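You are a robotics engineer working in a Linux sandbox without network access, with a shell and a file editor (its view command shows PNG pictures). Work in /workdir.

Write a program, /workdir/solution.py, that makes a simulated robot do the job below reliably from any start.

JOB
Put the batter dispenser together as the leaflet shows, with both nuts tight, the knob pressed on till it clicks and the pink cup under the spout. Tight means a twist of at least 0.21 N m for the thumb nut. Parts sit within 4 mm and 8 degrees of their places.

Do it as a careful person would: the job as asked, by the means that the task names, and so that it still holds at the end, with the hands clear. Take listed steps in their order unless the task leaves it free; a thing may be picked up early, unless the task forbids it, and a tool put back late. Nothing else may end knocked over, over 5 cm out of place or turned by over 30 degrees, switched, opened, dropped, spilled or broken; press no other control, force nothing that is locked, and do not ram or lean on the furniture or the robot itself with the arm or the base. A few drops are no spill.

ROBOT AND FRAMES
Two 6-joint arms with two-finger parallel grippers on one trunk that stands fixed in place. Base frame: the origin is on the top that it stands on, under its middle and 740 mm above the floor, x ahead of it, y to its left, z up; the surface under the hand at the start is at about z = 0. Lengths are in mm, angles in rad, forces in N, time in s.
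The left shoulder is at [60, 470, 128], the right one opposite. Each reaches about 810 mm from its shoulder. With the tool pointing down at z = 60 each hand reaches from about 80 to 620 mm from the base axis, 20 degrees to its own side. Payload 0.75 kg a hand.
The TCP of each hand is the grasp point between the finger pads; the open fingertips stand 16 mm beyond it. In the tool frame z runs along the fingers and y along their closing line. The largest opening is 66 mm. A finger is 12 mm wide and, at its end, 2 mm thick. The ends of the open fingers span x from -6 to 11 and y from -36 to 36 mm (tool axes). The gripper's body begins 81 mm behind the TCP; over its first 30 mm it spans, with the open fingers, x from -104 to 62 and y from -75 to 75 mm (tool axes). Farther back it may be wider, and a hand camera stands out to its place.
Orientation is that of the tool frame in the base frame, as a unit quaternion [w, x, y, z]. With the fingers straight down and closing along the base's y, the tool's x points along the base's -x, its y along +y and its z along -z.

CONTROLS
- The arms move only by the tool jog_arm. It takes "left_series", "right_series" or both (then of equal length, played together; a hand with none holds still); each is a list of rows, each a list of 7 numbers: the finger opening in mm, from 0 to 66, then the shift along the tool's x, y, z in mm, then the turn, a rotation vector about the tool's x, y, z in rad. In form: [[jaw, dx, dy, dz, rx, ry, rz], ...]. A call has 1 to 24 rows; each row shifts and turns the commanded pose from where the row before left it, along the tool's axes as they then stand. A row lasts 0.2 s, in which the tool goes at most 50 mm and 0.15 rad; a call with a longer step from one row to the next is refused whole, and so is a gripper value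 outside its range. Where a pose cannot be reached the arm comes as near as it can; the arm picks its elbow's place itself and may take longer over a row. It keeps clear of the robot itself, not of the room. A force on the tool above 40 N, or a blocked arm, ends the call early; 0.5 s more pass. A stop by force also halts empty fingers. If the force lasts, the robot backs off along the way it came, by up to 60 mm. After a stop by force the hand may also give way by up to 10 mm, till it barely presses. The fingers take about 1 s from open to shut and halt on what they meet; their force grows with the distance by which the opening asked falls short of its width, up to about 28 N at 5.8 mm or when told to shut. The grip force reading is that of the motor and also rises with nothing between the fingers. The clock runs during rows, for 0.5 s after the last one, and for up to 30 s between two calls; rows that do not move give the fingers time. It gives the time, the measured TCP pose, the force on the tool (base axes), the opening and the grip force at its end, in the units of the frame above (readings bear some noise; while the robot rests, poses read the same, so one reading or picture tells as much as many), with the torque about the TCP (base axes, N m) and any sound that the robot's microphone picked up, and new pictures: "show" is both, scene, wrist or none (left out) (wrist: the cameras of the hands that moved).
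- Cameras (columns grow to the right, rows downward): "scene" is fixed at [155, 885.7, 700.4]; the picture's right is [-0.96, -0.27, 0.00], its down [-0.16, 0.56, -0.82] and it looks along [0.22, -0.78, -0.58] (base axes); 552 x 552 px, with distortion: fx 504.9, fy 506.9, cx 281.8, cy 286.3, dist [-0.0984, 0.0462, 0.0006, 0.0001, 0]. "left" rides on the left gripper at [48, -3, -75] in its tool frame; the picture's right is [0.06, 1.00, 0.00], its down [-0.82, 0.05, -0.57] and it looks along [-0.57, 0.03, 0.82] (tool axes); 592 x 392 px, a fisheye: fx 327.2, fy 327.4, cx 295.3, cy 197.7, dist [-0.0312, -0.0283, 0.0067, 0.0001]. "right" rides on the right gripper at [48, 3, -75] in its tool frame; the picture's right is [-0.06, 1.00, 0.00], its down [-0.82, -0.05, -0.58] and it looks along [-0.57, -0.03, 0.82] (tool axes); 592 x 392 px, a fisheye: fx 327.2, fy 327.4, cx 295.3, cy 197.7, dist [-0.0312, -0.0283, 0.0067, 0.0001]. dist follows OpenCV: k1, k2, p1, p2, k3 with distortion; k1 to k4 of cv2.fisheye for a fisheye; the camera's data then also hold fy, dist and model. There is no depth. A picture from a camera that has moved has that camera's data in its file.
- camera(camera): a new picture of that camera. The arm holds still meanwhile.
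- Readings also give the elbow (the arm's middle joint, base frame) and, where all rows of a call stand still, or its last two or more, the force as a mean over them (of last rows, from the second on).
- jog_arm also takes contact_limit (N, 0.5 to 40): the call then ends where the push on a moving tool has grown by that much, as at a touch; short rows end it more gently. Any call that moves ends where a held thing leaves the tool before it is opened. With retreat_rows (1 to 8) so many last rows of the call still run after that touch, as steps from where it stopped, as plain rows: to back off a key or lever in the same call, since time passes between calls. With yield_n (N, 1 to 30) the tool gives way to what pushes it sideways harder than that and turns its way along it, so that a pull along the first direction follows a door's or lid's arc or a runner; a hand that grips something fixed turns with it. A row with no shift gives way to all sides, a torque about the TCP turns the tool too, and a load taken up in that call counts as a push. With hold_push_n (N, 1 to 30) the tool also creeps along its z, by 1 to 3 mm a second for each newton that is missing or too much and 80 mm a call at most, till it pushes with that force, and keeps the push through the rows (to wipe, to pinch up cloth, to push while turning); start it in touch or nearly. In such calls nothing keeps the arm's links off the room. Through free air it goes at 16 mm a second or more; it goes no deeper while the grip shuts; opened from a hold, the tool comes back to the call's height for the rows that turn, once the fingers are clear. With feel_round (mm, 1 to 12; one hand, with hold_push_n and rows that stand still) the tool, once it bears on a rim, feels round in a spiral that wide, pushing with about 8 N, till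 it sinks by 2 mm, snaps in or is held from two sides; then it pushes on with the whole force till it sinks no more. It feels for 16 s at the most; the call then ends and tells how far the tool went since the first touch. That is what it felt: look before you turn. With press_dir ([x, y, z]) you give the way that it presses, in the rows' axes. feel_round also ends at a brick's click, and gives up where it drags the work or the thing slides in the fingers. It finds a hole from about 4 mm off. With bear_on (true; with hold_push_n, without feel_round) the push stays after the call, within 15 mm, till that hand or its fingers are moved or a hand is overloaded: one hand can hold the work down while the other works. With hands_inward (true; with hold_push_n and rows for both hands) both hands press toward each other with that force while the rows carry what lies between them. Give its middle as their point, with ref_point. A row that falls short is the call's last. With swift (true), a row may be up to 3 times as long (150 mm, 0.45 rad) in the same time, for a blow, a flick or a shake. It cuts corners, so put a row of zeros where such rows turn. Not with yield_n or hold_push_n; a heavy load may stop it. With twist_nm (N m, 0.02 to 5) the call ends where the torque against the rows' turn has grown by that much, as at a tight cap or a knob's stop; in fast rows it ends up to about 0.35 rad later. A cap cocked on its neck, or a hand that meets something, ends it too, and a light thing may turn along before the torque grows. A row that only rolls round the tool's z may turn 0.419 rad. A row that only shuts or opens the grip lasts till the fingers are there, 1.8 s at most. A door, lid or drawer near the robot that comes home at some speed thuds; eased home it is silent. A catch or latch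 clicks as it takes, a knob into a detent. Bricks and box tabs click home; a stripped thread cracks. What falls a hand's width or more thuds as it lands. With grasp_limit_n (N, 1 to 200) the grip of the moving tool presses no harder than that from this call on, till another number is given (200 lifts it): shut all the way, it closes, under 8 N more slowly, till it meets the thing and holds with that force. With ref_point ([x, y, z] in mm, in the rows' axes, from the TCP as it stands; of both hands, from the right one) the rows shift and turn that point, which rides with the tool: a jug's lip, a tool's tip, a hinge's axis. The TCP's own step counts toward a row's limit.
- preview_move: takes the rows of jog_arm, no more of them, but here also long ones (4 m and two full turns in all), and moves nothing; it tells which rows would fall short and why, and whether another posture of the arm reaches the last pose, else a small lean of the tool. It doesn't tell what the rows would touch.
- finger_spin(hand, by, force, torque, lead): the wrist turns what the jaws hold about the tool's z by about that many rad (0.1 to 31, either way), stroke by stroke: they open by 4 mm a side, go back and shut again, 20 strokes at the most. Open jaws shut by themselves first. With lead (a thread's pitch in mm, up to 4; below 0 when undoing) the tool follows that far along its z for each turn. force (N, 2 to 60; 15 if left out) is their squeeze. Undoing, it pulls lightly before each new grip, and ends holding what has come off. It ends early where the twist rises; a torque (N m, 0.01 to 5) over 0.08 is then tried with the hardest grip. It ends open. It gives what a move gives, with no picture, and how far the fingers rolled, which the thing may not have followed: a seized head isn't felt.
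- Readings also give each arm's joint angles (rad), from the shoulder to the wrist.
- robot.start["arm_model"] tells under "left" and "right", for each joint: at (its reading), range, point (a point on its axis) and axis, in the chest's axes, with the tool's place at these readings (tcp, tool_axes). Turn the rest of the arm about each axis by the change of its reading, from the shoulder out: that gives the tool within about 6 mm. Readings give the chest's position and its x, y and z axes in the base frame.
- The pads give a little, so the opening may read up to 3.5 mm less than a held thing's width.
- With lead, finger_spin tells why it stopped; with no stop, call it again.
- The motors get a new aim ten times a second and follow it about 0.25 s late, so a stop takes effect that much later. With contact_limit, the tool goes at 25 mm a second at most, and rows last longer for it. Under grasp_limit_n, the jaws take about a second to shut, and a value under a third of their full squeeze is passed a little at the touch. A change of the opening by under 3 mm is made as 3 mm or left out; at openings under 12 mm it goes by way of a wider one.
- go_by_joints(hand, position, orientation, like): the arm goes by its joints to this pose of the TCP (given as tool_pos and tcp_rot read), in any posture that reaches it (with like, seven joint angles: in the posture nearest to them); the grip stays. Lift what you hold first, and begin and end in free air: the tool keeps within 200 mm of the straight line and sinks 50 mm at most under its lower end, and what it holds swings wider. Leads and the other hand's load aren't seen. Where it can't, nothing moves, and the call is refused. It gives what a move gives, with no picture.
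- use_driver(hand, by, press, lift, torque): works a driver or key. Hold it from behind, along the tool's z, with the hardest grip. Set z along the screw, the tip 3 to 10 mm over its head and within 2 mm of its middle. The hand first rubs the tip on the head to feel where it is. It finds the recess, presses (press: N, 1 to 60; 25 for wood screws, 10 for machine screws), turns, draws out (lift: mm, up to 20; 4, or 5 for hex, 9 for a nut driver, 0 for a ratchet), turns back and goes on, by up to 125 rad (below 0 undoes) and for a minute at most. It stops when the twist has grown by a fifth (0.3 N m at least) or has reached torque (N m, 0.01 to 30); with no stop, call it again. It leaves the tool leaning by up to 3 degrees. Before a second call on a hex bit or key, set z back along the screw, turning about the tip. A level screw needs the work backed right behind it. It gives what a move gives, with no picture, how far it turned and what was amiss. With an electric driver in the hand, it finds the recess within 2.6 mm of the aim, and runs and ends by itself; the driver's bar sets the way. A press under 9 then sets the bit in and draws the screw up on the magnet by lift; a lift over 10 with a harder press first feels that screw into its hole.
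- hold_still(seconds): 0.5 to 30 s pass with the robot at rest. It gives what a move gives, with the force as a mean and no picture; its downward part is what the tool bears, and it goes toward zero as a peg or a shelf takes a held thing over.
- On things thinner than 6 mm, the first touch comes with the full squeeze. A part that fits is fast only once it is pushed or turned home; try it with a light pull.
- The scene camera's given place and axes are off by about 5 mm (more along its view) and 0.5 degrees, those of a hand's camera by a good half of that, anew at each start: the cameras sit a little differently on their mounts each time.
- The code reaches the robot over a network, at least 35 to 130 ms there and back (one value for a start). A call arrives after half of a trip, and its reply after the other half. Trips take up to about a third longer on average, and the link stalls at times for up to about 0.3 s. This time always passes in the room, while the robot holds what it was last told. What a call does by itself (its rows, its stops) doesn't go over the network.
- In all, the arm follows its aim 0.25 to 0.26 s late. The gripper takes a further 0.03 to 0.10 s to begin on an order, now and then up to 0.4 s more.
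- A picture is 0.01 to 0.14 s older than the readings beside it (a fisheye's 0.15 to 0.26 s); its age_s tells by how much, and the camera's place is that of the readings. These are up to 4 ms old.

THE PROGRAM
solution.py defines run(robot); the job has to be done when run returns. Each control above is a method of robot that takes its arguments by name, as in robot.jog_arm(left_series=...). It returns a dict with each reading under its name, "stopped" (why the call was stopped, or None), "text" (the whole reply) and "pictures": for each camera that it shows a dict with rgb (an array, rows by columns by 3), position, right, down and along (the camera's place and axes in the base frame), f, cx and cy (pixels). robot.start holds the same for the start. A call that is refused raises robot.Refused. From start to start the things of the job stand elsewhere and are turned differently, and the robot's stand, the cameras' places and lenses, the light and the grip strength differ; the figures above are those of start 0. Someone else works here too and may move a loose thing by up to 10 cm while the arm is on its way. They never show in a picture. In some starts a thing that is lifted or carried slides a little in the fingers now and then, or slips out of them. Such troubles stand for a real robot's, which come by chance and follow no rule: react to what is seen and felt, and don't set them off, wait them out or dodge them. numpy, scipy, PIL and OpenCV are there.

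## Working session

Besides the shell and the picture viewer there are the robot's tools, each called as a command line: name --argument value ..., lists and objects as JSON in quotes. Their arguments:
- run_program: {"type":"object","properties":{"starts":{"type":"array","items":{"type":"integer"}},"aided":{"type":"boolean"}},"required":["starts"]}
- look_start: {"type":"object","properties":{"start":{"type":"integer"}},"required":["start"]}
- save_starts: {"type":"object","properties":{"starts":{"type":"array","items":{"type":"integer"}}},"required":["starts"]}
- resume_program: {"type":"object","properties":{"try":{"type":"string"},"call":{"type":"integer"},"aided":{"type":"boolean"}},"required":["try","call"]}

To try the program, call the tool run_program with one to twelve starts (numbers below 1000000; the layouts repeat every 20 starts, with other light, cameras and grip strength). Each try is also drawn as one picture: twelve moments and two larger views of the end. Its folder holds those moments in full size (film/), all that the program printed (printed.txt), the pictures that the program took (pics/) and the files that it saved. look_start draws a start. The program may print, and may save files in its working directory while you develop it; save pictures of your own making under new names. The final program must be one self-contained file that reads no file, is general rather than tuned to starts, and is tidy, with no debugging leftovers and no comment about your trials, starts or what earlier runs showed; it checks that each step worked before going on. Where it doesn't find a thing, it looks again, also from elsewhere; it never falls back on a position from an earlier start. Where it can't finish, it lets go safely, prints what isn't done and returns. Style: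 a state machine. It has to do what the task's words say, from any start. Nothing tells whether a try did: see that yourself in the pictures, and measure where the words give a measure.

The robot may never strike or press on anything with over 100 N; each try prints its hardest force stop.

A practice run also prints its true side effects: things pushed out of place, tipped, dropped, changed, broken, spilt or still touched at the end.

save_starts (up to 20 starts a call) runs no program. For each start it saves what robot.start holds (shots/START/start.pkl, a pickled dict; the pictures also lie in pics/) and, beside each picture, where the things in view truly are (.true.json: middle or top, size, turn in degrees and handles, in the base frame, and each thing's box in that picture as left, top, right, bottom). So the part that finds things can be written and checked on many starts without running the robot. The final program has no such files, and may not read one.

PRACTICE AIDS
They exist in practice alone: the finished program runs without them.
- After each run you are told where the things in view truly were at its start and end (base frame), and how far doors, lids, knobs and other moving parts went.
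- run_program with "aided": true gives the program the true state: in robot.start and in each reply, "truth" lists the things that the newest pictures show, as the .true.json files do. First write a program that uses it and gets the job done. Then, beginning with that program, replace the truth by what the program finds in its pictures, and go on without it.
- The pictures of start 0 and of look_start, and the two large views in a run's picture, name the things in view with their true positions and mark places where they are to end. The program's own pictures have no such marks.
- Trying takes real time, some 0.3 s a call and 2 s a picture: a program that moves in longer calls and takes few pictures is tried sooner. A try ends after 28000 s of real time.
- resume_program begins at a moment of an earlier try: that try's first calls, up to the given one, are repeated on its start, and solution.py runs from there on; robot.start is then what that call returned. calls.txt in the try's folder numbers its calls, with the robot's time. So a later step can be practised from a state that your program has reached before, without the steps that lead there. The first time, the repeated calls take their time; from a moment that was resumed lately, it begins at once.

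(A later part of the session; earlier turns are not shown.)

```bash
cd /workdir; cat src/90_job.py
```

```text
# -------------------------------------------------------------------------------- the job

# A part meets its guide with its foot at mouth, and ends with it at seat on its base. It has to be
# lined up to within play; once it is less than caught above its seat, the guide keeps it on its way.
Step = collections.namedtuple("Step", "label name guide mouth base seat play caught")
STEPS = (
    Step("the cup in the ring", "cup", "stand", (0, 0, 34), "stand", (0, 0, 26), 0.7, 4),
    Step("the yoke on the posts", "yoke", "stand", (0, 0, STUD_TOP), "stand", (0, 0, POST_TOP), 0.5, 18),
    Step("the first nut tight", "nut", "stand", (POST_SPAN, 0, STUD_TOP), "stand", (POST_SPAN, 0, 168), 0.6, 10),
    Step("the second nut tight", "nut", "stand", (-POST_SPAN, 0, STUD_TOP), "stand", (-POST_SPAN, 0, 168), 0.6, 10),
    Step("the funnel in the yoke", "funnel", "yoke", (0, 0, 12), "yoke", (0, 0, YOKE_THICKNESS - FLANGE), 4, 22),
    Step("the rod in the funnel", "rod", "funnel", (0, 0, FUNNEL_TOP), "funnel", (0, 0, 0.5), 2.5, 20),
    Step("the spring over the rod", "spring", "rod", (0, 0, ROD_TOP), "rod", (0, 0, COLLAR_TOP), 0.8, 70),
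    Step("the lid on the funnel", "lid", "rod", (0, 0, ROD_TOP), "funnel", (0, 0, FUNNEL_TOP - LID_SKIRT), 0.6, 12),
    Step("the knob pressed on", "knob", "rod", (0, 0, ROD_TOP), "rod", (0, 0, ROD_TOP - 10), 0.6, 6),
)
RELEASE_HEIGHT, FUNNEL_SHOULDER = dict(nut=7.0, spring=22.0), 17.0
# At what height, or else at what push, the lowering of a part ends. Yoke and spring would turn in the pads under a firm push.
LOWERING = dict(nut=(-2.5, 12), knob=(-2.5, 12), yoke=(9, 4), spring=(1, 5))
THREAD_PITCH, LIGHT_GRIP, TIGHT, TWIST_AIM, PAD_MIDDLE = 1.25, 8, 0.21, 0.31, 2.0
SEARCH_ORDER = ("stand", "leaflet", "lid", "yoke", "funnel", "cup", "knob", "rod", "nut", "nut", "spring")
WORKPLACE, PATIENCE = np.array([300.0, 0, 0]), 10


class Job(Worker):
    """The state machine: each state is a method that returns the next state."""

    def __init__(self, robot):
        super().__init__(robot)
        self.stock = [Part(name) for name in SEARCH_ORDER]
        self.named = {part.name: part for part in self.stock}
        self.stand, self.mounted = self.named["stand"], {}
        self.step = self.part = self.plan = self.rest = self.origin = self.taken_from = self.passage = None
        self.counts, self.eyes, self.stand_ready, self.at_guide = collections.Counter(), [], False, False
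        self.idle_twists, self.nut_bears, self.clicks_before = {hand: [0.05] for hand in self.rig.hands}, False, 0

    def advance(self, state):
        try:
            return state()
        except Exception as trouble:
            print("Trouble in %s: %s" % (state.__name__, trouble))
            log("TROUBLE", trouble, "" if isinstance(trouble, Trouble) else "BUG " + __import__("traceback").format_exc())
            if state == self.give_up:
                return self.report
            return self.recover if self.count("troubles") <= PATIENCE else self.give_up

    def count(self, what):
        """Counts one more of something within the present step."""
        self.counts[what, len(self.mounted)] += 1
        return self.counts[what, len(self.mounted)]

    def mouth(self):
        guide, seat = self.named[self.step.guide].frame, self.seat()
        return pose(place(guide, self.step.mouth), swing(seat[:3, 2], guide[:3, 2]) @ seat[:3, :3])

    def seat(self, step=None):
        step = step or self.step
        return self.named[step.base].frame @ pose(step.seat)

    def built(self):
        return [self.stand] + list(self.mounted.values())

    def mates(self):
        names = (self.step.guide, self.step.base) + ("yoke",) * (self.step.name in ("nut", "rod")) + ("lid",) * (self.step.name == "knob")
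        return [self.named[name] for name in dict.fromkeys(names)]

    def seating(self, step, part):
        """How far a part lies beside and above its seat, and how far it leans."""
        off = inverse(self.seat(step)) @ part.pose_at(self.rig.postures())
        askew = abs(np.arcsin(off[1, 0])) * POST_SPAN if part.name == "yoke" else 0
        return norm(off[:2, 3]) + askew, off[2, 3], lean(off)

    def seated(self, step, part):
        beside, above, tilt = self.seating(step, part)
        return beside < 3.5 and abs(above) < 3 and tilt < 7 * DEG

    def caught(self):
        beside, above, tilt = self.seating(self.step, self.part)
        return beside < max(4.5, 2 * self.step.play) and -4 < above < self.step.caught and tilt < 10 * DEG

    def put_on_seat(self, step, part, height=0.0):
        self.world.attach(part, self.named[step.base], pose(step.seat + height * Z), spread(0.4, 0.25, 0.002, 0.003))

    def shake_assembly(self, slide):
        """Allows for a slide of the stand, and for the play of the parts on it."""
        self.world.loosen_together(self.built(), spread(slide, 0, 0, slide / 150))
        for part in self.mounted.values():
            self.world.loosen_together([part], spread(0.1, 0.03, 0.005 * (part.name == "rod")))

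    # ---- finding things

    def survey(self):
        """Looks over the table for all that is unknown or no longer in its place."""
        lost = self.board.frame is not None and any(part.frame is None for part in self.stock)
        views = self.look_round(LOOKOUTS + FURTHER_LOOKOUTS * lost, self.count("surveys") - 1)
        if not self.finder.find_board(views):
            raise Trouble("the board is not in sight")
        if self.stand.frame is not None:
            self.shake_assembly(3)
        if self.stand.frame is None or not self.follow(views, self.built() + [self.board], spread(0, 0, 0), spread(6, 0, 0, 0.05)):
            self.find_assembly(views)
        for part in self.stock:
            if part not in self.built() and (part.frame is None or self.world.support(views, part)[0] < SEEN):
                self.finder.find(views, part)
        if self.part and self.part.frame is None:
            self.finder.find_propped(views, self.part, self.seat())
        for part in self.stock:
            if part.frame is None and part.grip:
                self.seek(views, part)
        return self.next_step

    def find_assembly(self, views):
        """Finds the stand anew, and the mounted parts with it."""
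        for part in self.built():
            self.world.lose(part)
        if not self.finder.find(views, self.stand):
            raise Trouble("the stand is not in sight")
        self.level(self.stand)
        self.stand_ready = self.stand_ready and bool(self.mounted)
        for _ in range(2):
            for step, part in self.mounted.items():
                self.put_on_seat(step, part)
            self.world.fit(views, self.built())
            if STEPS[2] not in self.mounted or self.world.support(views, self.mounted[STEPS[2]])[0] > 0.35:
                break
            self.world.put(self.stand, self.stand.frame @ self.stand.spins()[1], spread(1, 0.2, 0.001, 0.005))

    def next_step(self):
        self.step = next((step for step in STEPS if step not in self.mounted), None)
        if self.step is None:
            return self.review
        if not self.stand_ready:
            return self.ready_stand
        if self.at_guide:
            return self.search_guide
        loose = [part for part in self.stock if part.name == self.step.name and part not in self.mounted.values()]
        part = min([part for part in loose if part.frame is not None], default=None,
                   key=lambda part: norm(part.centre() - self.mouth()[:3, 3]))
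        self.part = part or loose[0]
        if part is None or not self.inspect(part):
            raise Trouble("the %s is not in sight" % self.step.name)
        return self.assess

    def search_guide(self):
        """Looks whether a part that was lost sight of at its guide has stayed there. A nut that is seen elsewhere may be the other one."""
        part, views, guesses = self.part, [], [(0, shifted(self.seat(), height * Z)) for height in range(0, 21, 4)]
        if part.frame is not None and not self.caught():
            views, guesses = self.close_looks(part), guesses + [(-1 * (part.name == "nut"), part.frame)]
        self.put_on_seat(self.step, part, 3)
        views += self.close_looks(part)
        self.shake_assembly(2)
        self.world.fit(views, self.mates(), searches=(5,))
        guesses += [(-0.1, frame) for _, frame in self.finder.poses_at(views, part, self.seat()[:3, 3])]
        if not self.finder.choose(views, part, guesses, (4,)):
            raise Trouble("the %s is not in sight" % part.name)
        self.at_guide = self.seating(self.step, part)[0] < 15 and self.seating(self.step, part)[1] > -15
        return self.assess if self.at_guide else self.next_step

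    def assess(self):
        if self.step.name == "nut" and self.caught():
            return self.return_to_nut
        if self.seated(self.step, self.part) and (self.step.name != "knob" or self.rig.clicks > self.clicks_before):
            return self.step_done
        return self.choose_grasp

    # ---- the stand

    def ready_stand(self):
        """Sees to it that the stand is level, with all feet on the board, and within reach of both hands."""
        if not self.inspect(self.stand):
            raise Trouble("the stand is not where it was")
        log("stand", describe(self.stand.frame), "reach %.0f" % out_of_reach(self.rig, self.stand.frame))
        frame = self.stand.frame
        fine = out_of_reach(self.rig, frame) < 5 and lean(frame) < 2 * DEG and insets(self.board, frame).min() > 0
        passage = None if fine or self.count("stand plans") > 9 else stand_passage(self.planner, self.stand)
        if passage is None:
            self.stand_ready = True
            return self.next_step
        self.passage, holds, in_way = passage
        log("site", describe(self.passage[-1]), len(self.passage), [part.name for part in in_way])
        if in_way:
            self.part = in_way[0]
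            return self.clear_site
        self.park(*self.rig.hands)
        self.carry(self.stand, self.passage, holds)
        return self.survey

    def clear_site(self):
        part, planner = self.part, self.planner
        if not self.inspect(part):
            raise Trouble("the %s is not where it was" % part.name)
        keep_off = list(place_each(self.passage, self.stand.skin[::3]))
        found = planner.relay(part, planner.picks(part, part.frame, ANY_PITCH), part.centre(), np.any, keep_off)
        if found is None:
            raise Trouble("there is no way to move the %s" % part.name)
        self.plan, self.rest = found
        return self.pick

    # ---- fetching a part

    def mounting_plan(self, picks):
        return self.planner.transfer(self.part, picks, self.mouth(), shifted(self.seat(), RELEASE_HEIGHT.get(self.step.name, 0) * Z))

    def direct_plan(self, at):
        plan = self.mounting_plan(self.planner.picks(self.part, at))
        return plan and (plan, None)

    def stand_up_plan(self, at):
        if self.part.name not in SMALL:
            return None
        return self.planner.relay(self.part, self.planner.picks(self.part, at, ANY_PITCH), WORKPLACE, self.direct_plan)

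    def lay_down_plan(self, at):
        if self.part.name not in LYING or (self.part.name in SMALL and lean(at) < 50 * DEG):
            return None
        picks = self.planner.picks(self.part, at, ANY_PITCH)
        return self.planner.lay_down(self.part, picks, WORKPLACE, self.stand_up_plan if self.part.name == "nut" else self.direct_plan)

    def choose_grasp(self):
        """Plans to mount the part, or else to set it down where it can be taken better. Repeated troubles make it vary the grasp."""
        part, self.planner.whim = self.part, 0.4 * np.clip(self.counts["troubles", len(self.mounted)] - 1, 0, 3)
        for way in (self.direct_plan, self.stand_up_plan, self.lay_down_plan):
            found = [(*plan, at) for at in ends(part, part.frame) for plan in [way(at)] if plan]
            if found:
                self.plan, self.rest, at = min(found, key=lambda option: option[0].cost)
                if at is not part.frame:
                    self.world.put(part, at, spread(1, 1, 0.01))
                log("plan", self.plan.hand.name, "%.2f" % self.plan.cost, "pitch %.0f" % (angle_between(self.plan.hold[:3, 2], -Z) / DEG), None if self.rest is None else self.rest[:3, 3])
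                return self.pick
        self.world.lose(part)
        raise Trouble("there is no way to take the %s" % part.name)

    def pick(self):
        part, hand = self.part, self.plan.hand
        part.grip, self.origin, self.taken_from = self.plan.grip, part.frame, part.frame @ self.plan.hold
        self.grasp(part, hand, self.plan.hold)
        if part.name == "knob" and self.stand_ready and self.caught():
            self.eyes = [hand]
            return self.press
        self.rise(hand, LIFT)
        self.follow_load(part, [hand])
        return self.approach if self.rest is None else self.put_by

    def put_by(self):
        self.stand_on_board(self.part, self.rest @ self.plan.spin)
        self.at_guide = False
        if self.count("relays") > 8:
            raise Trouble("the %s does not stay as it is put" % self.part.name)
        return self.next_step

    # ---- putting it in its place

    def watch_load(self, slide=0.7):
        self.shake_assembly(slide)
        views = self.follow_load(self.part, self.eyes, self.mates())
        if max(self.world.support([view], mate)[0] for mate in self.mates() for view in views) < SEEN:
            raise Trouble("the stand is not where it was")

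    def hover(self, frame, tolerance):
        part = self.part
        self.rig.settle(part.holder, frame @ self.plan.spin @ inverse(part.frame), part.frame[:3, 3], tolerance, 0.02 * tolerance, 10)
        log("   lined up", describe(inverse(frame @ self.plan.spin) @ part.holder.now() @ part.frame))

    def approach(self):
        """Brings the part right over its guide, under the eyes of both hands; each new try aims a little aside."""
        part, hand, tries, self.at_guide = self.part, self.plan.hand, self.count("approaches") - 1, True
        self.reach(hand, shifted(self.mouth() @ self.plan.spin, HOVER * Z) @ inverse(part.frame))
        eye = self.watch([self.rig.other(hand)], self.mouth()[:3, 3] + 8 * Z, [part] + self.mates(),
                         [place(hand.now(), hand.mount[:3, 3])], radius=max(part.reach, 25))
        self.eyes, aside = [hand] + [eye] * bool(eye), turn(Z * 2.4 * tries) @ X * 1.2 * (tries > 1)
        for height in (7.0, 2.0) if self.step.play < 2 else (5.0,):
            self.watch_load()
            self.hover(shifted(self.mouth(), height * Z + aside), self.step.play * (1 + (height > 6)))
        return self.insert

    def insert(self):
        step, part, hand = self.step, self.part, self.plan.hand
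        mouth, end = self.mouth(), shifted(self.seat(), RELEASE_HEIGHT.get(step.name, 0) * Z)
        mouth[:2, 3] = place(hand.now(), part.frame[:3, 3])[:2]
        guided = 0 if step.name == "spring" else step.caught - RELEASE_HEIGHT.get(step.name, 0)
        if step.name == "funnel":
            mouth = shifted(end, (FUNNEL_SHOULDER + 2) * Z)
            self.rig.glide(hand, shifted(mouth, 6 * Z) @ self.plan.spin @ inverse(part.frame), 10)
            self.watch_load()
            self.hover(shifted(self.seat(), (FUNNEL_SHOULDER + 3) * Z), 0.5)
        self.lower(part, mouth @ self.plan.spin, end @ self.plan.spin, guided, *LOWERING.get(step.name, (1,)))
        if step.name in ("nut", "lid", "knob") and self.seating(step, part)[1] > self.mouth()[2, 3] - self.seat()[2, 3] - 3:
            self.rig.push(hand, 5, 6, feel_round=3)
            if step.name == "lid":
                self.lower(part, self.mouth() @ self.plan.spin, end @ self.plan.spin, guided, 1)
        self.watch_load(2)
        log("   seating", np.array(self.seating(step, part)) / [1, 1, DEG])
        if not self.caught():
            raise Trouble("the %s does not go on" % part.name)
        return {"nut": self.start_nut, "knob": self.press}.get(step.name, self.release)

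    def release(self):
        self.let_go(self.plan.hand, release_gape(self.part.grip))
        return self.check

    def seen_on_seat(self, views, step, part, others):
        self.put_on_seat(step, part)
        self.world.loosen_together([part], spread(0, 0, 0.02 * (part.name == "rod")))
        seen = self.follow(views, [part] + others, spread(0.5, 0.3, 0.003, 0.003), spread(4, 5, 0.1, 0.05))
        log("check", part.name, round(seen, 2), np.array(self.seating(step, part)) / [1, 1, DEG])
        return seen and self.seated(step, part)

    def check(self):
        """Makes sure that the part has ended on its seat."""
        step, part, views = self.step, self.part, self.look(self.eyes)
        self.shake_assembly(1.5)
        truth_line(self, part.name, "stand")
        if not self.seen_on_seat(views, step, part, self.mates()):
            raise Trouble("the %s is not seen on its seat" % part.name)
        return self.step_done

    def step_done(self):
        self.mounted[self.step], self.clicks_before, self.at_guide = self.part, self.rig.clicks, False
        if self.part.name != "rod":
            self.put_on_seat(self.step, self.part)
        return self.next_step

    # ---- the nuts

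    def start_nut(self):
        """Frees the room for the first stroke, which is made with the nut held fast and bearing on its stud."""
        hand = self.plan.hand
        self.park(self.rig.other(hand))
        self.eyes, self.nut_bears, at = [hand], False, hand.now() @ self.part.frame
        self.lower(self.part, shifted(at, 10 * Z), at, 10, -6)
        self.put_on_seat(self.step, self.part, RELEASE_HEIGHT["nut"])
        return self.stroke

    def return_to_nut(self):
        """Takes up a nut that is on its stud already."""
        picks = self.planner.picks(self.part, self.part.frame)
        if not picks:
            raise Trouble("there is no way to take the nut")
        self.plan, hand, self.at_guide = picks[0], picks[0].hand, True
        self.park(self.rig.other(hand))
        self.close_in(self.part, hand, self.plan.hold)
        self.eyes, self.nut_bears = [hand], False
        return self.regrip

    def roll_room(self, hand, sense):
        """How far the hand can roll round the nut in this sense."""
        space, step = self.planner.space(hand, release_gape(self.part.grip), [self.part]), -np.eye(6)[5] * hand.side * sense
        least = min(space.gap(hand.joints) - 0.5, 0)
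        return next(angle for angle in np.arange(0, 7, 0.1) for joints in [hand.joints + (angle + 0.1) * step]
                    if joints[5] * step[5] > 2.85 or space.gap(joints) < (least if angle < 0.5 else 0))

    def nut_height(self):
        return max(self.seating(self.step, self.part)[1], 0)

    def twist(self, hand):
        """The twist on the nut: the reading, less what the wrist needs to turn freely."""
        return hand.twist - max(np.median(self.idle_twists[hand]), 0.03)

    def stroke(self):
        """Runs the nut down with a grip so light that it slips when the nut bears; then the twist rises, or the hand rolls aside."""
        hand, height = self.plan.hand, self.nut_height()
        room = self.roll_room(hand, 1)
        while room > 0.05 and not self.nut_bears:
            angle, before = min(room, max((height - 2) / THREAD_PITCH * 2 * np.pi, 0.7 if height > 1 else 0.35)), hand.now()
            self.rig.roll(hand, angle)
            room, height = room - angle, height - THREAD_PITCH * angle / (2 * np.pi)
            self.put_on_seat(self.step, self.part, max(height, 0))
            log("   stroke %.2f twist %.2f height %.1f" % (angle, hand.twist, height), hand.force, (hand.now() - before)[:3, 3], local(hand.now(), self.seat()[:3, 3]), hand.opening)
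            if height > 1.5:
                self.idle_twists[hand].append(hand.twist)
            else:
                self.nut_bears = self.twist(hand) > 0.08 or norm((hand.now() - before)[:2, 3]) > 2 or height < -0.6
        return self.regrip

    def nut_hold(self):
        """The tool's pose round the nut on its stud, at the roll that it has now."""
        axis, now = self.seat(), self.plan.hand.now()
        return pose(place(axis, (self.nut_height() + 22) * Z), swing(now[:3, 2], -axis[:3, 2]) @ now[:3, :3])

    def regrip(self):
        """Opens, rolls back and centres the fingers on the nut again."""
        part, hand, rig = self.part, self.plan.hand, self.rig
        if self.count("regrips") % 24 == 0:
            raise Trouble("the nut does not run down")
        rig.set_jaws([hand], release_gape(part.grip))
        if norm((hand.now() - self.nut_hold())[:3, 3]) > 3.5:
            rig.settle(hand, shifted(self.nut_hold(), 2 * Z), 10 * Z, 2, 0.06, 4)
        room, views = self.roll_room(hand, -1), []
        for _ in range(2):
            rig.roll(hand, -room / 2)
            views.append(rig.picture(hand))
        height = self.nut_height()
        self.shake_assembly(2)
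        self.world.loosen(hand, 8 * hand.UNREST)
        self.put_on_seat(self.step, part, height)
        if not self.follow(views, self.mates() + [part], spread(0, 0, 0)) or self.world.support(views, part)[0] < 0.35:
            raise Trouble("the nut is not seen on its stud")
        log("   nut", describe(inverse(self.seat()) @ part.frame), "hand", describe(inverse(self.nut_hold()) @ hand.now()), "stand", self.stand.frame[:3, 3])
        rig.settle(hand, self.nut_hold() @ pose(-PAD_MIDDLE * X * self.nut_bears), 10 * Z, 0.6)
        rig.relax(hand)
        rig.set_jaws([hand], 0, part.grip.force if self.nut_bears else LIGHT_GRIP)
        if not self.grips(hand, part):
            raise Trouble("the fingers missed the nut")
        return self.tighten if self.nut_bears else self.stroke

    def tighten(self):
        """Turns on with the full grip, in small steps, till the twist stays high; the grip is renewed once the fingers stray."""
        hand, twists, start = self.plan.hand, [0.1], self.plan.hand.now()
        room = self.roll_room(hand, 1)
        while room > 0.15 and len(twists) < 30 and norm((hand.now() - start)[:2, 3]) < 3.5:
            angle = 0.04 if twists[-1] > 0.08 else 0.12
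            self.rig.roll(hand, angle)
            room -= angle
            twists.append(self.twist(hand))
            log("     twist %.2f" % twists[-1], hand.force, local(hand.now(), self.seat()[:3, 3]), hand.opening)
            if np.mean(twists[-3:]) > TWIST_AIM or np.mean(twists[-15:]) > 1.2 * TIGHT:
                log("   twists", np.round(100 * np.array(twists)))
                return self.release
        log("   twists", np.round(100 * np.array(twists)))
        self.nut_bears = np.mean(twists[-3:]) > 0.08
        return self.regrip

    # ---- the knob

    def press(self):
        for force in (18, 24, 30, 30):
            if self.rig.clicks == self.clicks_before:
                self.rig.push(self.plan.hand, force, 24)
                log("   press", force, self.rig.clicks, np.array(self.seating(self.step, self.part)))
        if self.rig.clicks == self.clicks_before:
            raise Trouble("the knob does not click")
        return self.release

    # ---- trouble, and the end

    def recover(self):
        """Frees the hands, or gets a part that is still held ready for another try."""
        for hand in self.rig.hands:
            part = self.load(hand)
            if part and not self.grips(hand, part):
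                self.world.lose(part)
            elif part and not (self.stand_ready and part.name in ("nut", "knob") and self.caught()):
                self.rise(hand, 25)
                return self.try_again if self.refind_load(part) and self.rest is None else self.put_down
            if hand.jaw < WIDEST or self.planner.space(hand, WIDEST).gap(hand.joints) < 15:
                self.let_go(hand, hand.jaw or hand.last_gape)
        return self.survey

    def as_held(self):
        return [Plan(0, self.part.holder, self.part.grip, inverse(self.part.frame))]

    def try_again(self):
        """Plans anew for the part as it now sits in the fingers; after some tries, or if it sits badly, it is taken afresh."""
        plan = self.count("retries") % 4 and self.mounting_plan(self.as_held())
        if not plan:
            return self.put_down
        self.plan = plan
        return self.approach

    def put_down(self):
        """Puts a held part back where it came from, or on a free place, or else with the hand where it took it."""
        part, planner, held = self.part, self.planner, self.as_held()
        plan = planner.putting_by(part, held, self.origin)
        plan, rest = (plan, self.origin) if plan else planner.relay(part, held, place(part.holder.now(), 0 * Z), np.any) or (None, None)
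        if plan is None:
            plan, rest = held[0], self.taken_from @ part.frame
            rest[2, 3] += max(place(self.origin, part.skin)[:, 2].min() - place(rest, part.skin)[:, 2].min(), 0)
        self.stand_on_board(part, rest @ plan.spin)
        self.at_guide = False
        return self.survey

    def review(self):
        """Looks whether the parts that lie loose in the dispenser are still in place."""
        if self.count("reviews") < 3:
            for step in (STEPS[0], STEPS[7]):
                part = self.mounted[step]
                views = self.close_looks(part)
                self.shake_assembly(1.5)
                if views and not self.seen_on_seat(views, step, part, [self.named[step.base]]):
                    del self.mounted[step]
                    return self.next_step
        return self.finish

    def give_up(self):
        for hand in self.rig.hands:
            if self.load(hand) and self.grips(hand, self.load(hand)):
                self.put_down()
            elif hand.jaw == 0:
                self.let_go(hand, hand.last_gape)
        return self.finish

    def finish(self):
        self.park(*self.rig.hands)
        return self.report

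    def report(self):
        missing = [step.label for step in STEPS if step not in self.mounted]
        print("Not done: " + ", ".join(missing) if missing else "The dispenser is put together.")


def run(robot):
    job = Job(robot)
    state = job.survey
    while state:
        state = job.advance(state)
```

```bash
cd /workdir; cat src/78_finder.py src/82_stand.py
```

```text
# ----------------------------------------------------------------------------- finding

# The outline of the bare part of the table, in the board's frame.
TABLE = np.array([(-425, -440, 0), (375, -440, 0), (375, 590, 0), (-425, 590, 0), (-425, -440, 0)])


def table_grid(step):
    xs, ys = np.arange(-116, 760, step), np.arange(-560, 560, step)
    return np.stack(np.meshgrid(xs, ys, [0.0], indexing="ij"), -1)[:, :, 0]


def colour_share(masks, colour, points):
    """In what share of the views, each within its mask, a point has the colour; near views count for more."""
    hits, total = np.zeros(points.shape[:-1]), np.zeros(points.shape[:-1])
    for view, mask in masks.items():
        pixels = view.project(points)
        weight = sample(mask, pixels) * (250 / norm(points - view.eye).clip(250)) ** 2
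        hits += weight * sample(view.tints[colour], pixels) / 255
        total += weight
    return hits / (total + 0.15)


def attitudes(part):
    """The rotations in which a part is looked for."""
    if part.name == "leaflet":
        return [turn(Z * yaw * DEG) @ turn(Y * LEAFLET_LEAN) for yaw in range(-30, 31, 5)]
    if part.name in ("stand", "yoke"):
        return [turn(Z * yaw * DEG) for yaw in range(0, 180, 5)]
    tilts = dict(funnel=(0, 66, 75, 180), rod=(0, 84, 96), spring=(0, 90), lid=(0, 17, 150, 180)).get(part.name, (0, 22, 48, 75, 100, 135, 180))
    return [turn(Z * heading) @ turn(Y * tilt * DEG) for tilt in tilts
            for heading in np.linspace(0, 2 * np.pi, 1 + int((14 + part.reach / 4) * np.sin(tilt * DEG)), endpoint=False)]


def all_attitudes(part):
    """Rotations all round, as far as they differ for the part."""
    flat = part.name == "yoke"
    return [turn(Z * heading) @ turn(Y * tilt) @ turn(Z * spin) for tilt in np.arange(0, 91 if flat else 181, 15) * DEG
            for heading in np.linspace(0, 2 * np.pi, 1 + int(24 * np.sin(tilt)), endpoint=False) for spin in np.arange(0, 180 if flat else 1, 15) * DEG]


class Finder:
    """Finds parts by their colour, then by their outline, in several views at once."""

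    def __init__(self, world, board):
        self.world, self.board, self.dice = world, board, np.random.default_rng(0)

    def find_board(self, views):
        """Finds the board as wood on green, and calibrates the arms on it."""
        grid, masks, options = table_grid(8), {view: view.free for view in views}, []
        wood = (colour_share(masks, "wood", grid) - colour_share(masks, "green", grid)).astype(np.float32)
        offsets = np.stack(np.meshgrid(*[np.arange(-480, 481, 8)] * 2, [0], indexing="ij"), -1)[:, :, 0]
        for yaw in np.arange(-45, 46, 2) * DEG:
            beyond = (abs(offsets @ turn(Z * yaw))[..., :2] - BOARD_HALF).max(-1)
            merit = cv2.filter2D(wood, -1, -np.sign(beyond) * (abs(beyond) < 48), borderType=cv2.BORDER_CONSTANT)
            options.append((merit.max(), pose(grid.reshape(-1, 3)[merit.argmax()], turn(Z * yaw))))
        saved = self.world.snapshot()
        self.world.put(self.board, max(options, key=lambda option: option[0])[1], spread(15, 0.2, 0.0005, 0.04))
        self.world.fit(views, [self.board], (24, 16, 10, 6, 4, 3, 2, 1.5, 1))
        log("   board", describe(self.board.frame), self.world.support(views, self.board))
        if self.world.support(views, self.board)[0] < SEEN:
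            self.world.lose(self.board)
            self.world.restore(saved, views)
        return self.board.frame is not None

    def floor(self, points):
        """The height of what a thing at these points would lie on."""
        height = BOARD_TOP * (abs(local(self.board.frame, points)[..., :2]) < BOARD_HALF).all(-1)
        for part in self.world.parts:
            if part.name == "stand":
                on_plate = (abs(local(part.frame, points)[..., :2]) < PLATE_HALF).all(-1)
                height = np.where(on_plate, part.frame[2, 3] + PLATE_TOP, height)
        return height

    def sunk(self, part):
        """How deep a small part would lie in its floor."""
        skin = place(part.frame, part.skin)
        return (self.floor(skin).min() - skin[:, 2].min()) * (part.name in SMALL)

    def unexplained(self, view, colour):
        """The mask of a view without the known things that might have this colour."""
        mask, clouds = view.free.copy(), list(FIXTURES)
        for part in self.world.parts:
            if colour in ("steel", "glint", "black", "pale") or COLOURS.get(part.name) in (colour, "pink") or part.name == "leaflet":
                flat = part is self.board or (part.name == "stand" and colour != "steel")
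                clouds += [place(part.pose_at(view.joints), solid.skin(8)) for solid in part.solids[flat:]]
        for cloud in clouds:
            cloud = cloud[local(view.pose, cloud)[:, 2] > 0]
            if len(cloud) > 2:
                cv2.fillConvexPoly(mask, cv2.convexHull(view.project(cloud).round().astype(np.int32)), 0)
        return cv2.erode(mask, np.ones((7, 7), np.uint8))

    def table_mask(self, view):
        outline = place(self.board.frame, np.linspace(TABLE[:-1], TABLE[1:], 20, axis=1).reshape(-1, 3))
        return cv2.fillPoly(np.zeros_like(view.free), [view.project(outline).round().astype(np.int32)], 1)

    def spots(self, views, part, count):
        """Places on the table that have the part's colour and that nothing known explains."""
        step = np.clip(part.reach / 8, 3, 8)
        grid = table_grid(step)
        heights = dict(leaflet=(50,), stand=(22,), funnel=(45, 100), rod=(8, PLUG), spring=(7, 14)).get(part.name, (part.middle[2],))
        masks, merit = {view: self.unexplained(view, COLOURS[part.name]) * self.table_mask(view) for view in views}, 0
        open_table = (norm(grid) > 75) & (norm(abs(grid - 60 * X) - 470 * Y) > 125)
        for height in heights:
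            share = colour_share(masks, COLOURS[part.name], grid + Z * (self.floor(grid)[..., None] + height)) * open_table
            blur = min(part.reach, 100 if part.name != "rod" else 12) / 3 / step
            merit = np.maximum(merit, cv2.GaussianBlur(share, (0, 0), blur) - 0.5 * cv2.GaussianBlur(share, (0, 0), 3 * blur))
        peaks = (merit == cv2.dilate(merit, np.ones((7, 7), np.uint8))) & (merit > max(0.04, 0.3 * merit.max()))
        return sorted(zip(merit[peaks], grid[peaks]), key=lambda peak: -peak[0])[:count]

    def merits(self, views, part, frame, motions, blur, covers=()):
        """How well the part's outline matches, to about blur mm, after each of some small motions (4 x 4) of the frame."""
        edges, total = 0, 1e-6
        for view in views:
            points, tangents = part.outline(frame, view.eye, max(part.reach / 12, 3) / 300)
            for cover in covers:
                shown = ~cover.hides(cover.frame, points, view.eye)
                points, tangents, total = points[shown], tangents[shown], total + 0.3 * np.sum(~shown)
            if len(points) > 8:
                zoom = max(np.round(800 / norm(view.eye - points.mean(0))) / 2, 1)
                pixels = view.project(points @ motions[:, :3, :3].transpose(0, 2, 1) + motions[:, None, :3, 3])
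                edges += view.agreement(pixels, view.normals(points, tangents)[1], blur * zoom, part.glints()).sum(1) * zoom ** 0.5
                total += 0.7 * sample(view.free, pixels).sum(1) + 0.3 * len(points)
        return edges / total + np.zeros(len(motions))

    def scatter(self, pivot, doubt, count):
        """Random small motions along and about the axes of a pivot; the first one is none."""
        steps = self.dice.normal(0, doubt, (count, 6)) * (np.arange(count) > 0)[:, None]
        motions = np.tile(np.eye(4), (count, 1, 1))
        motions[:, :3, :3], motions[:, :3, 3] = Rotation.from_rotvec(steps[:, 3:]).as_matrix(), steps[:, :3]
        return pivot @ motions @ inverse(pivot)

    def polish(self, views, part, frame, doubt, covers=()):
        """Climbs to the nearest pose that matches well: (merit, frame)."""
        for blur, share in ((3, 1.0), (2, 0.6), (1.5, 0.4), (1, 0.25), (1, 0.15)):
            motions = self.scatter(pose(place(frame, part.middle)), share * doubt, 120)
            merits = self.merits(views, part, frame, motions, blur, covers)
            frame = motions[merits.argmax()] @ frame
        return merits.max(), frame

    def find_coils(self, view, part, tilt):
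        """Finds the wire of a held spring, whose many edges would mislead a plain fit; returns its support."""
        tool, options, fits = part.holder.tool(view.joints[part.holder]), [], []
        for phase in np.arange(12) * np.pi / 6:
            part.held_solids, frame = coil_solids(phase), tool @ part.frame
            for share, count in ((1, 1500), (0.2, 300)):
                motions = self.scatter(tool @ pose(part.centre()), share * np.array([2.5, 0.2, 2.5, 0.005, tilt, 0.005]), count)
                merits = self.merits([view], part, frame, motions, 0.12)
                frame = motions[merits.argmax()] @ frame
            options.append((merits.max(), part.held_solids, inverse(tool) @ frame))
        for _, solids, frame in sorted(options, key=lambda option: -option[0])[:6]:
            saved, part.held_solids = self.world.snapshot(), solids
            self.world.put(part, frame, spread(2, 2, 0.03, 0.03), part.holder)
            self.world.fit([view], [part], (2, 1.5, 1, 1))
            fits.append((self.world.support([view], part)[0], self.world.snapshot()))
            self.world.restore(saved, [view])
        log("   coils", np.array([fit[0] for fit in fits]) * 100)
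        support, snapshot = max(fits, key=lambda fit: fit[0])
        self.world.restore(snapshot, [view])
        return support

    def poses_at(self, views, part, spot):
        """The likeliest poses of a part that lies near a spot, and no lower than that: (merit, frame) each."""
        centre = np.r_[spot[:2], max(self.floor(spot), spot[2]) + min(part.middle[2], 50)]
        views = [view for view in views if sample(view.free, view.project(centre[None]))[0] > 0] or views
        views = sorted(views, key=lambda view: norm(view.eye - centre))[:5]
        reach = dict(leaflet=160, funnel=40, rod=90, stand=75, yoke=40).get(part.name, 8)
        steps = np.linspace(-reach, reach, int(np.sqrt(reach) * 1.1) * 2 + 1)
        motions = np.array([pose((x, y, 0)) for x in steps for y in steps])
        found = []
        for rotation in attitudes(part):
            frame = pose(spot - rotation @ part.middle, rotation)
            skin = place(frame, part.skin)
            frame[2, 3] += (self.floor(skin).clip(spot[2]) - skin[:, 2]).max()
            for rise in dict(yoke=(0, 12), stand=(0, -6)).get(part.name, (0,)):
                merits = self.merits(views, part, shifted(frame, rise * Z), motions, 3 if reach > 8 else 1.5)
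                found.append((merits.max() + 0.03 * (abs(rotation[2, 2]) > 0.99), shifted(motions[merits.argmax()] @ frame, rise * Z)))
        doubt = spread(steps[1] - steps[0], 3, 0, 0) + np.r_[0, 0, 0, np.full(3, min(5 / part.reach, 0.2))]
        found = sorted(found, key=lambda option: -option[0])
        return [self.polish(views, part, frame, doubt) for _, frame in found[:4]] + [option for option in found[:8] if abs(option[1][2, 2]) > 0.99][:1]

    def choose(self, views, part, guesses, searches=()):
        """Enters the part at the best of some (bonus, frame) guesses, doubting those that hide most of it; returns its support, 0 if none fits."""
        fits, tilt = [], min(4 / part.reach, 0.15)
        for bonus, frame in guesses:
            saved = self.world.snapshot()
            self.world.put(part, frame, spread(3, 3, tilt, tilt))
            self.world.fit(views, [part], (2.5, 2, 1.5, 1, 1), searches)
            support, count = self.world.support(views, part)
            log("     ", part.name, "bonus %.2f support %.2f" % (bonus, support), count, place(part.frame, part.middle), "tilt %.0f" % (lean(part.frame) / DEG))
            if support > SEEN and count > 20:
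                support -= 0.04 * np.clip(self.sunk(part) - 2, 0, 8)
                fits.append((support + bonus, support, count, self.world.snapshot()))
            self.world.restore(saved, views)
            self.world.lose(part)
        if not fits:
            return 0.0
        most = max(fit[2] for fit in fits)
        _, support, _, snapshot = max(fits, key=lambda fit: fit[0] * min(2 * fit[2] / most, 1) ** 0.5)
        self.world.restore(snapshot, views)
        return support

    def find(self, views, part):
        """Enters the part where the views of the whole table show it; tells whether they do."""
        self.world.lose(part)
        found = []
        for tint, spot in self.spots(views, part, 3):
            if tint ** 2 * 0.3 > max([score for score, _ in found], default=0):
                found += [(merit * tint ** 2 / 2, frame) for merit, frame in self.poses_at(views, part, spot)]
        return self.choose(views, part, [guess for guess in sorted(found, key=lambda guess: -guess[0])[:5] if guess[0] > 0.015]) > 0

    def poses_about(self, views, part, anchor):
        """The likeliest poses of a part, in whatever attitude, that have its mark near an anchor: (merit, frame) each."""
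        views = [view for view in views if sample(view.free, view.project(anchor[None]))[0] > 0]
        views = sorted(views, key=lambda view: norm(view.eye - anchor))[:5]
        stride, tilt, found = np.clip(part.reach / 10, 3, 10), min(8 / part.reach, 0.2), []
        motions = np.array([pose(stride * np.array(shift)) for shift in itertools.product(range(-2, 3), repeat=3)])
        covers = [other for other in self.world.parts if other.name == "funnel"]
        for rotation in all_attitudes(part):
            frame = pose(anchor - rotation @ part.mark, rotation)
            merits = self.merits(views, part, frame, motions, 3, covers)
            found.append((merits.max(), motions[merits.argmax()] @ frame))
        found = sorted(found, key=lambda option: -option[0])[:6]
        return [self.polish(views, part, frame, spread(stride, stride, tilt, tilt), covers) for _, frame in found]

    def find_propped(self, views, part, seat):
        """Enters a part that has fallen onto or against the dispenser, at its colour or near its seat; tells whether it is there."""
        colour, steps, size = COLOURS[part.name], np.arange(-200, 201, 8.0), 12 if part.name == "rod" else part.reach
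        grid = np.stack(np.meshgrid(seat[0, 3] + steps, seat[1, 3] + steps, np.arange(16, 280, 8.0), indexing="ij"), -1)
        share = gaussian_filter(colour_share({view: self.unexplained(view, colour) for view in views}, colour, grid), size / 24)
        anchors = grid.reshape(-1, 3)[share.argmax()], place(seat, part.mark) + 20 * Z
        guesses = [(0, frame) for anchor in anchors for _, frame in self.poses_about(views, part, anchor)]
        if self.choose(views, part, guesses, (8, 4)) < PROPPED_SEEN:
            self.world.lose(part)
        return part.frame is not None

    def refind(self, views, part):
        """Enters the part anew from close views of the place where it was; tells whether they show it."""
        before, saved = part.frame, self.world.snapshot()
        if self.choose(views, part, [(0, before)], (10, 4)) < CLEARLY_SEEN:
            self.world.restore(saved, views)
            guesses = self.poses_at(views, part, part.centre() * [1, 1, 0])
            if part.reach > 40 and 10 * DEG < lean(before) < 170 * DEG:
                guesses += self.poses_about(views, part, place(before, part.mark))
            self.choose(views, part, [(0, frame) for _, frame in guesses] + [(0, before)], (4,))
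        return part.frame is not None
# -------------------------------------------------------------------------- the stand
# A nut is spun with the fingers straight down, and both hands have to reach the middle. A stand that is
# too far off for that, or not level, is taken to a better site by its posts.
# The functions here take one pose of the stand or a stack of them.

NUT_REACH, MIDDLE_REACH, TAKE_UP, CARRIED = 505.0, np.array([600.0, 575.0]), 12.0, 7.0
FEET = np.array([(x, y, 0) for x in (-100, 100) for y in (-50, 50)])
LATTICE, LATTICE_STEP = np.array(list(itertools.product(range(-24, 13), range(-14, 15), range(-13, 14)))), np.array([15, 15, 10 * DEG])


def place_each(frames, points):
    return np.asarray(points, float) @ frames[..., :3, :3].swapaxes(-1, -2) + frames[..., None, :3, 3]


def levelled(frame):
    return pose(np.r_[frame[:2, 3], BOARD_TOP], swing(frame[:3, 2], Z) @ frame[:3, :3])


def reaches(rig, frames):
    """How far the two posts and the middle lie from each shoulder."""
    spots = place_each(frames, [POST_SPAN * X, -POST_SPAN * X, 0 * X])
    return np.array([norm((spots - hand.shoulder())[..., :2]).T for hand in rig.hands])


def out_of_reach(rig, frames):
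    """By how much the work on the stand lies too far from the shoulders."""
    far = reaches(rig, frames)
    return np.maximum(far[:, :2].min(0).max(0) - NUT_REACH, (far[:, 2].T - MIDDLE_REACH).max(-1))


def insets(board, frames):
    """How far each foot is from the board's edge, below zero beside the board."""
    return (BOARD_HALF - abs(local(board.frame, place_each(frames, FEET))[..., :2])).min(-1)


def plate_gaps(frames, part):
    """How far the plate lies from what stands up of a part, seen from above."""
    cloud = place(part.frame, part.skin)
    cloud = cloud[(cloud[:, 2] < 120) & (cloud[:, 2] > (BOARD_TOP + 4 if part.name == "board" else -20))]
    cloud = np.unique((cloud / 6).round() * [6, 6, 0], axis=0)
    return np.hstack([norm((abs(place_each(np.linalg.inv(some), cloud)[..., :2]) - PLATE_HALF).clip(0)).min(-1)
                      for some in np.array_split(frames, 1 + len(frames) // 500)])


def slides(planner, stand, first):
    """Ways over a lattice from a pose to good sites, the left hand at the first post: (cost, poses, small parts in the way) each."""
    frames = np.tile(levelled(first), (len(LATTICE), 1, 1))
    frames[:, :3, :3] = Rotation.from_rotvec((LATTICE * LATTICE_STEP)[:, 2:] * Z).as_matrix() @ frames[0, :3, :3]
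    frames[:, :2, 3] += (LATTICE * LATTICE_STEP)[:, :2]
    far, feet, here = reaches(planner.rig, frames), insets(planner.board, frames), norm(LATTICE) == 0
    far, off = np.maximum(far[0, 0], far[1, 1]), feet < 4
    keep = (far < max(far[here][0], 620) + 15) & (off <= off[here]).all(1) & (frames[:, 0, 3] > 170)
    cells, frames, far, feet, off, start = LATTICE[keep], frames[keep], far[keep], feet[keep], off[keep], here[keep].argmax()
    gaps = {part: plate_gaps(frames, part) for part in planner.world.parts if part is not stand}
    met = {part: gap < min(gap[start] - 1, 13) for part, gap in gaps.items()}
    small = sum(hit for part, hit in met.items() if part.name in SMALL)
    blocked = np.any([hit for part, hit in met.items() if part.name not in SMALL], 0)
    room = np.min([np.where(met[part], ROOMY, gap) for part, gap in gaps.items() if part is not planner.board], 0)
    toll = (1 + 8 * small + (far - 560).clip(0) / 40 + (30 - room).clip(0) / 10) * (1 + 5 * (off & (feet > -20)).any(1))
    pairs = cKDTree(cells).query_pairs(1.8, output_type="ndarray")
    a, b = np.vstack([pairs, pairs[:, ::-1]]).T
    a, b = np.array([a, b])[:, ~blocked[b] & (off[b] <= off[a]).all(1)]
    lengths = norm((cells[a] - cells[b]) * [0.075, 0.075, 0.12]) * (toll[a] + toll[b]) / 2
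    costs, before = shortest_path(csr_matrix((lengths, (a, b)), (len(cells),) * 2), indices=start, return_predecessors=True)
    reach = out_of_reach(planner.rig, frames)
    costs += small + (45 - room).clip(0) / 15 + (reach + 30).clip(0) / 30 + (18 - feet.min(1)).clip(0) / 10
    costs[off.any(1) | (reach > -5)] = np.inf
    for _ in range(20):
        chain = [costs.argmin()]
        if np.isfinite(costs[chain[0]]):
            while chain[0] != start:
                chain.insert(0, before[chain[0]])
            yield costs[chain[-1]], frames[chain], [part for part, hit in met.items() if hit[chain].any()]
            costs[norm(cells - cells[chain[-1]]) < 2.1] = np.inf


def post_holds(planner, spaces, frames, ends):
    """A hold for each hand on its post that serves through all the poses, or None. The hand that reaches farther chooses first."""
    grip, chosen, clear = GRIPS["stand"][0], {}, []
    holds = [hold_at(grip, pitch * DEG, 1, heading * DEG) for pitch in grip.pitches for heading in range(0, 360, 15)]
    samples = frames[np.linspace(0, len(frames) - 1, 2 + len(frames) // 4).astype(int)]
    for side in np.argsort(-reaches(planner.rig, frames[0]).diagonal()):
        hand, options = planner.rig.hands[side], []
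        for hold in ends[side] @ holds:
            within = norm(backed(frames @ hold, TOOL)[:, :3, 3] - hand.shoulder()).max() < STRETCHED - 5
            if within and all(space.along([frame @ hold], 20) for space, frame in zip(clear, samples)):
                options.append((hold, [backed(frames[0] @ hold, APPROACH), *(frames @ hold), backed(frames[-1] @ hold, APPROACH)]))
        found = planner.best(spaces[side], options, 10)
        if not found:
            return None
        chosen[hand] = found[1]
        arms = [hand.links(min(hand.postures(tool), key=discomfort)) for tool in samples @ found[1]]
        clear = [Space(planner.rig.other(hand), planner.board, [arm_skin(arm, gape(grip))], gape(grip)) for arm in arms]
    return chosen


def stand_passage(planner, stand):
    """The best way for the stand, or else the first part of one, that the hands can follow: (poses, holds, parts in the way), or None."""
    spaces = [planner.space(hand, gape(stand.grip), [stand], True) for hand in planner.rig.hands]
    ways = sorted((way for spin in stand.spins() for way in slides(planner, stand, stand.frame @ spin)), key=lambda way: way[0])
    for share, (_, frames, in_way) in itertools.product((1, 0.6, 0.35, 0.2, 0.12), ways):
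        frames, flip = frames[:int(share * len(frames)) + 1], inverse(frames[0]) @ levelled(stand.frame)
        holds = len(frames) > 1 and post_holds(planner, spaces, np.array([stand.frame @ flip, *frames]), stand.spins())
        if holds:
            return frames @ flip, {hand: flip @ hold for hand, hold in holds.items()}, in_way
    return None
```

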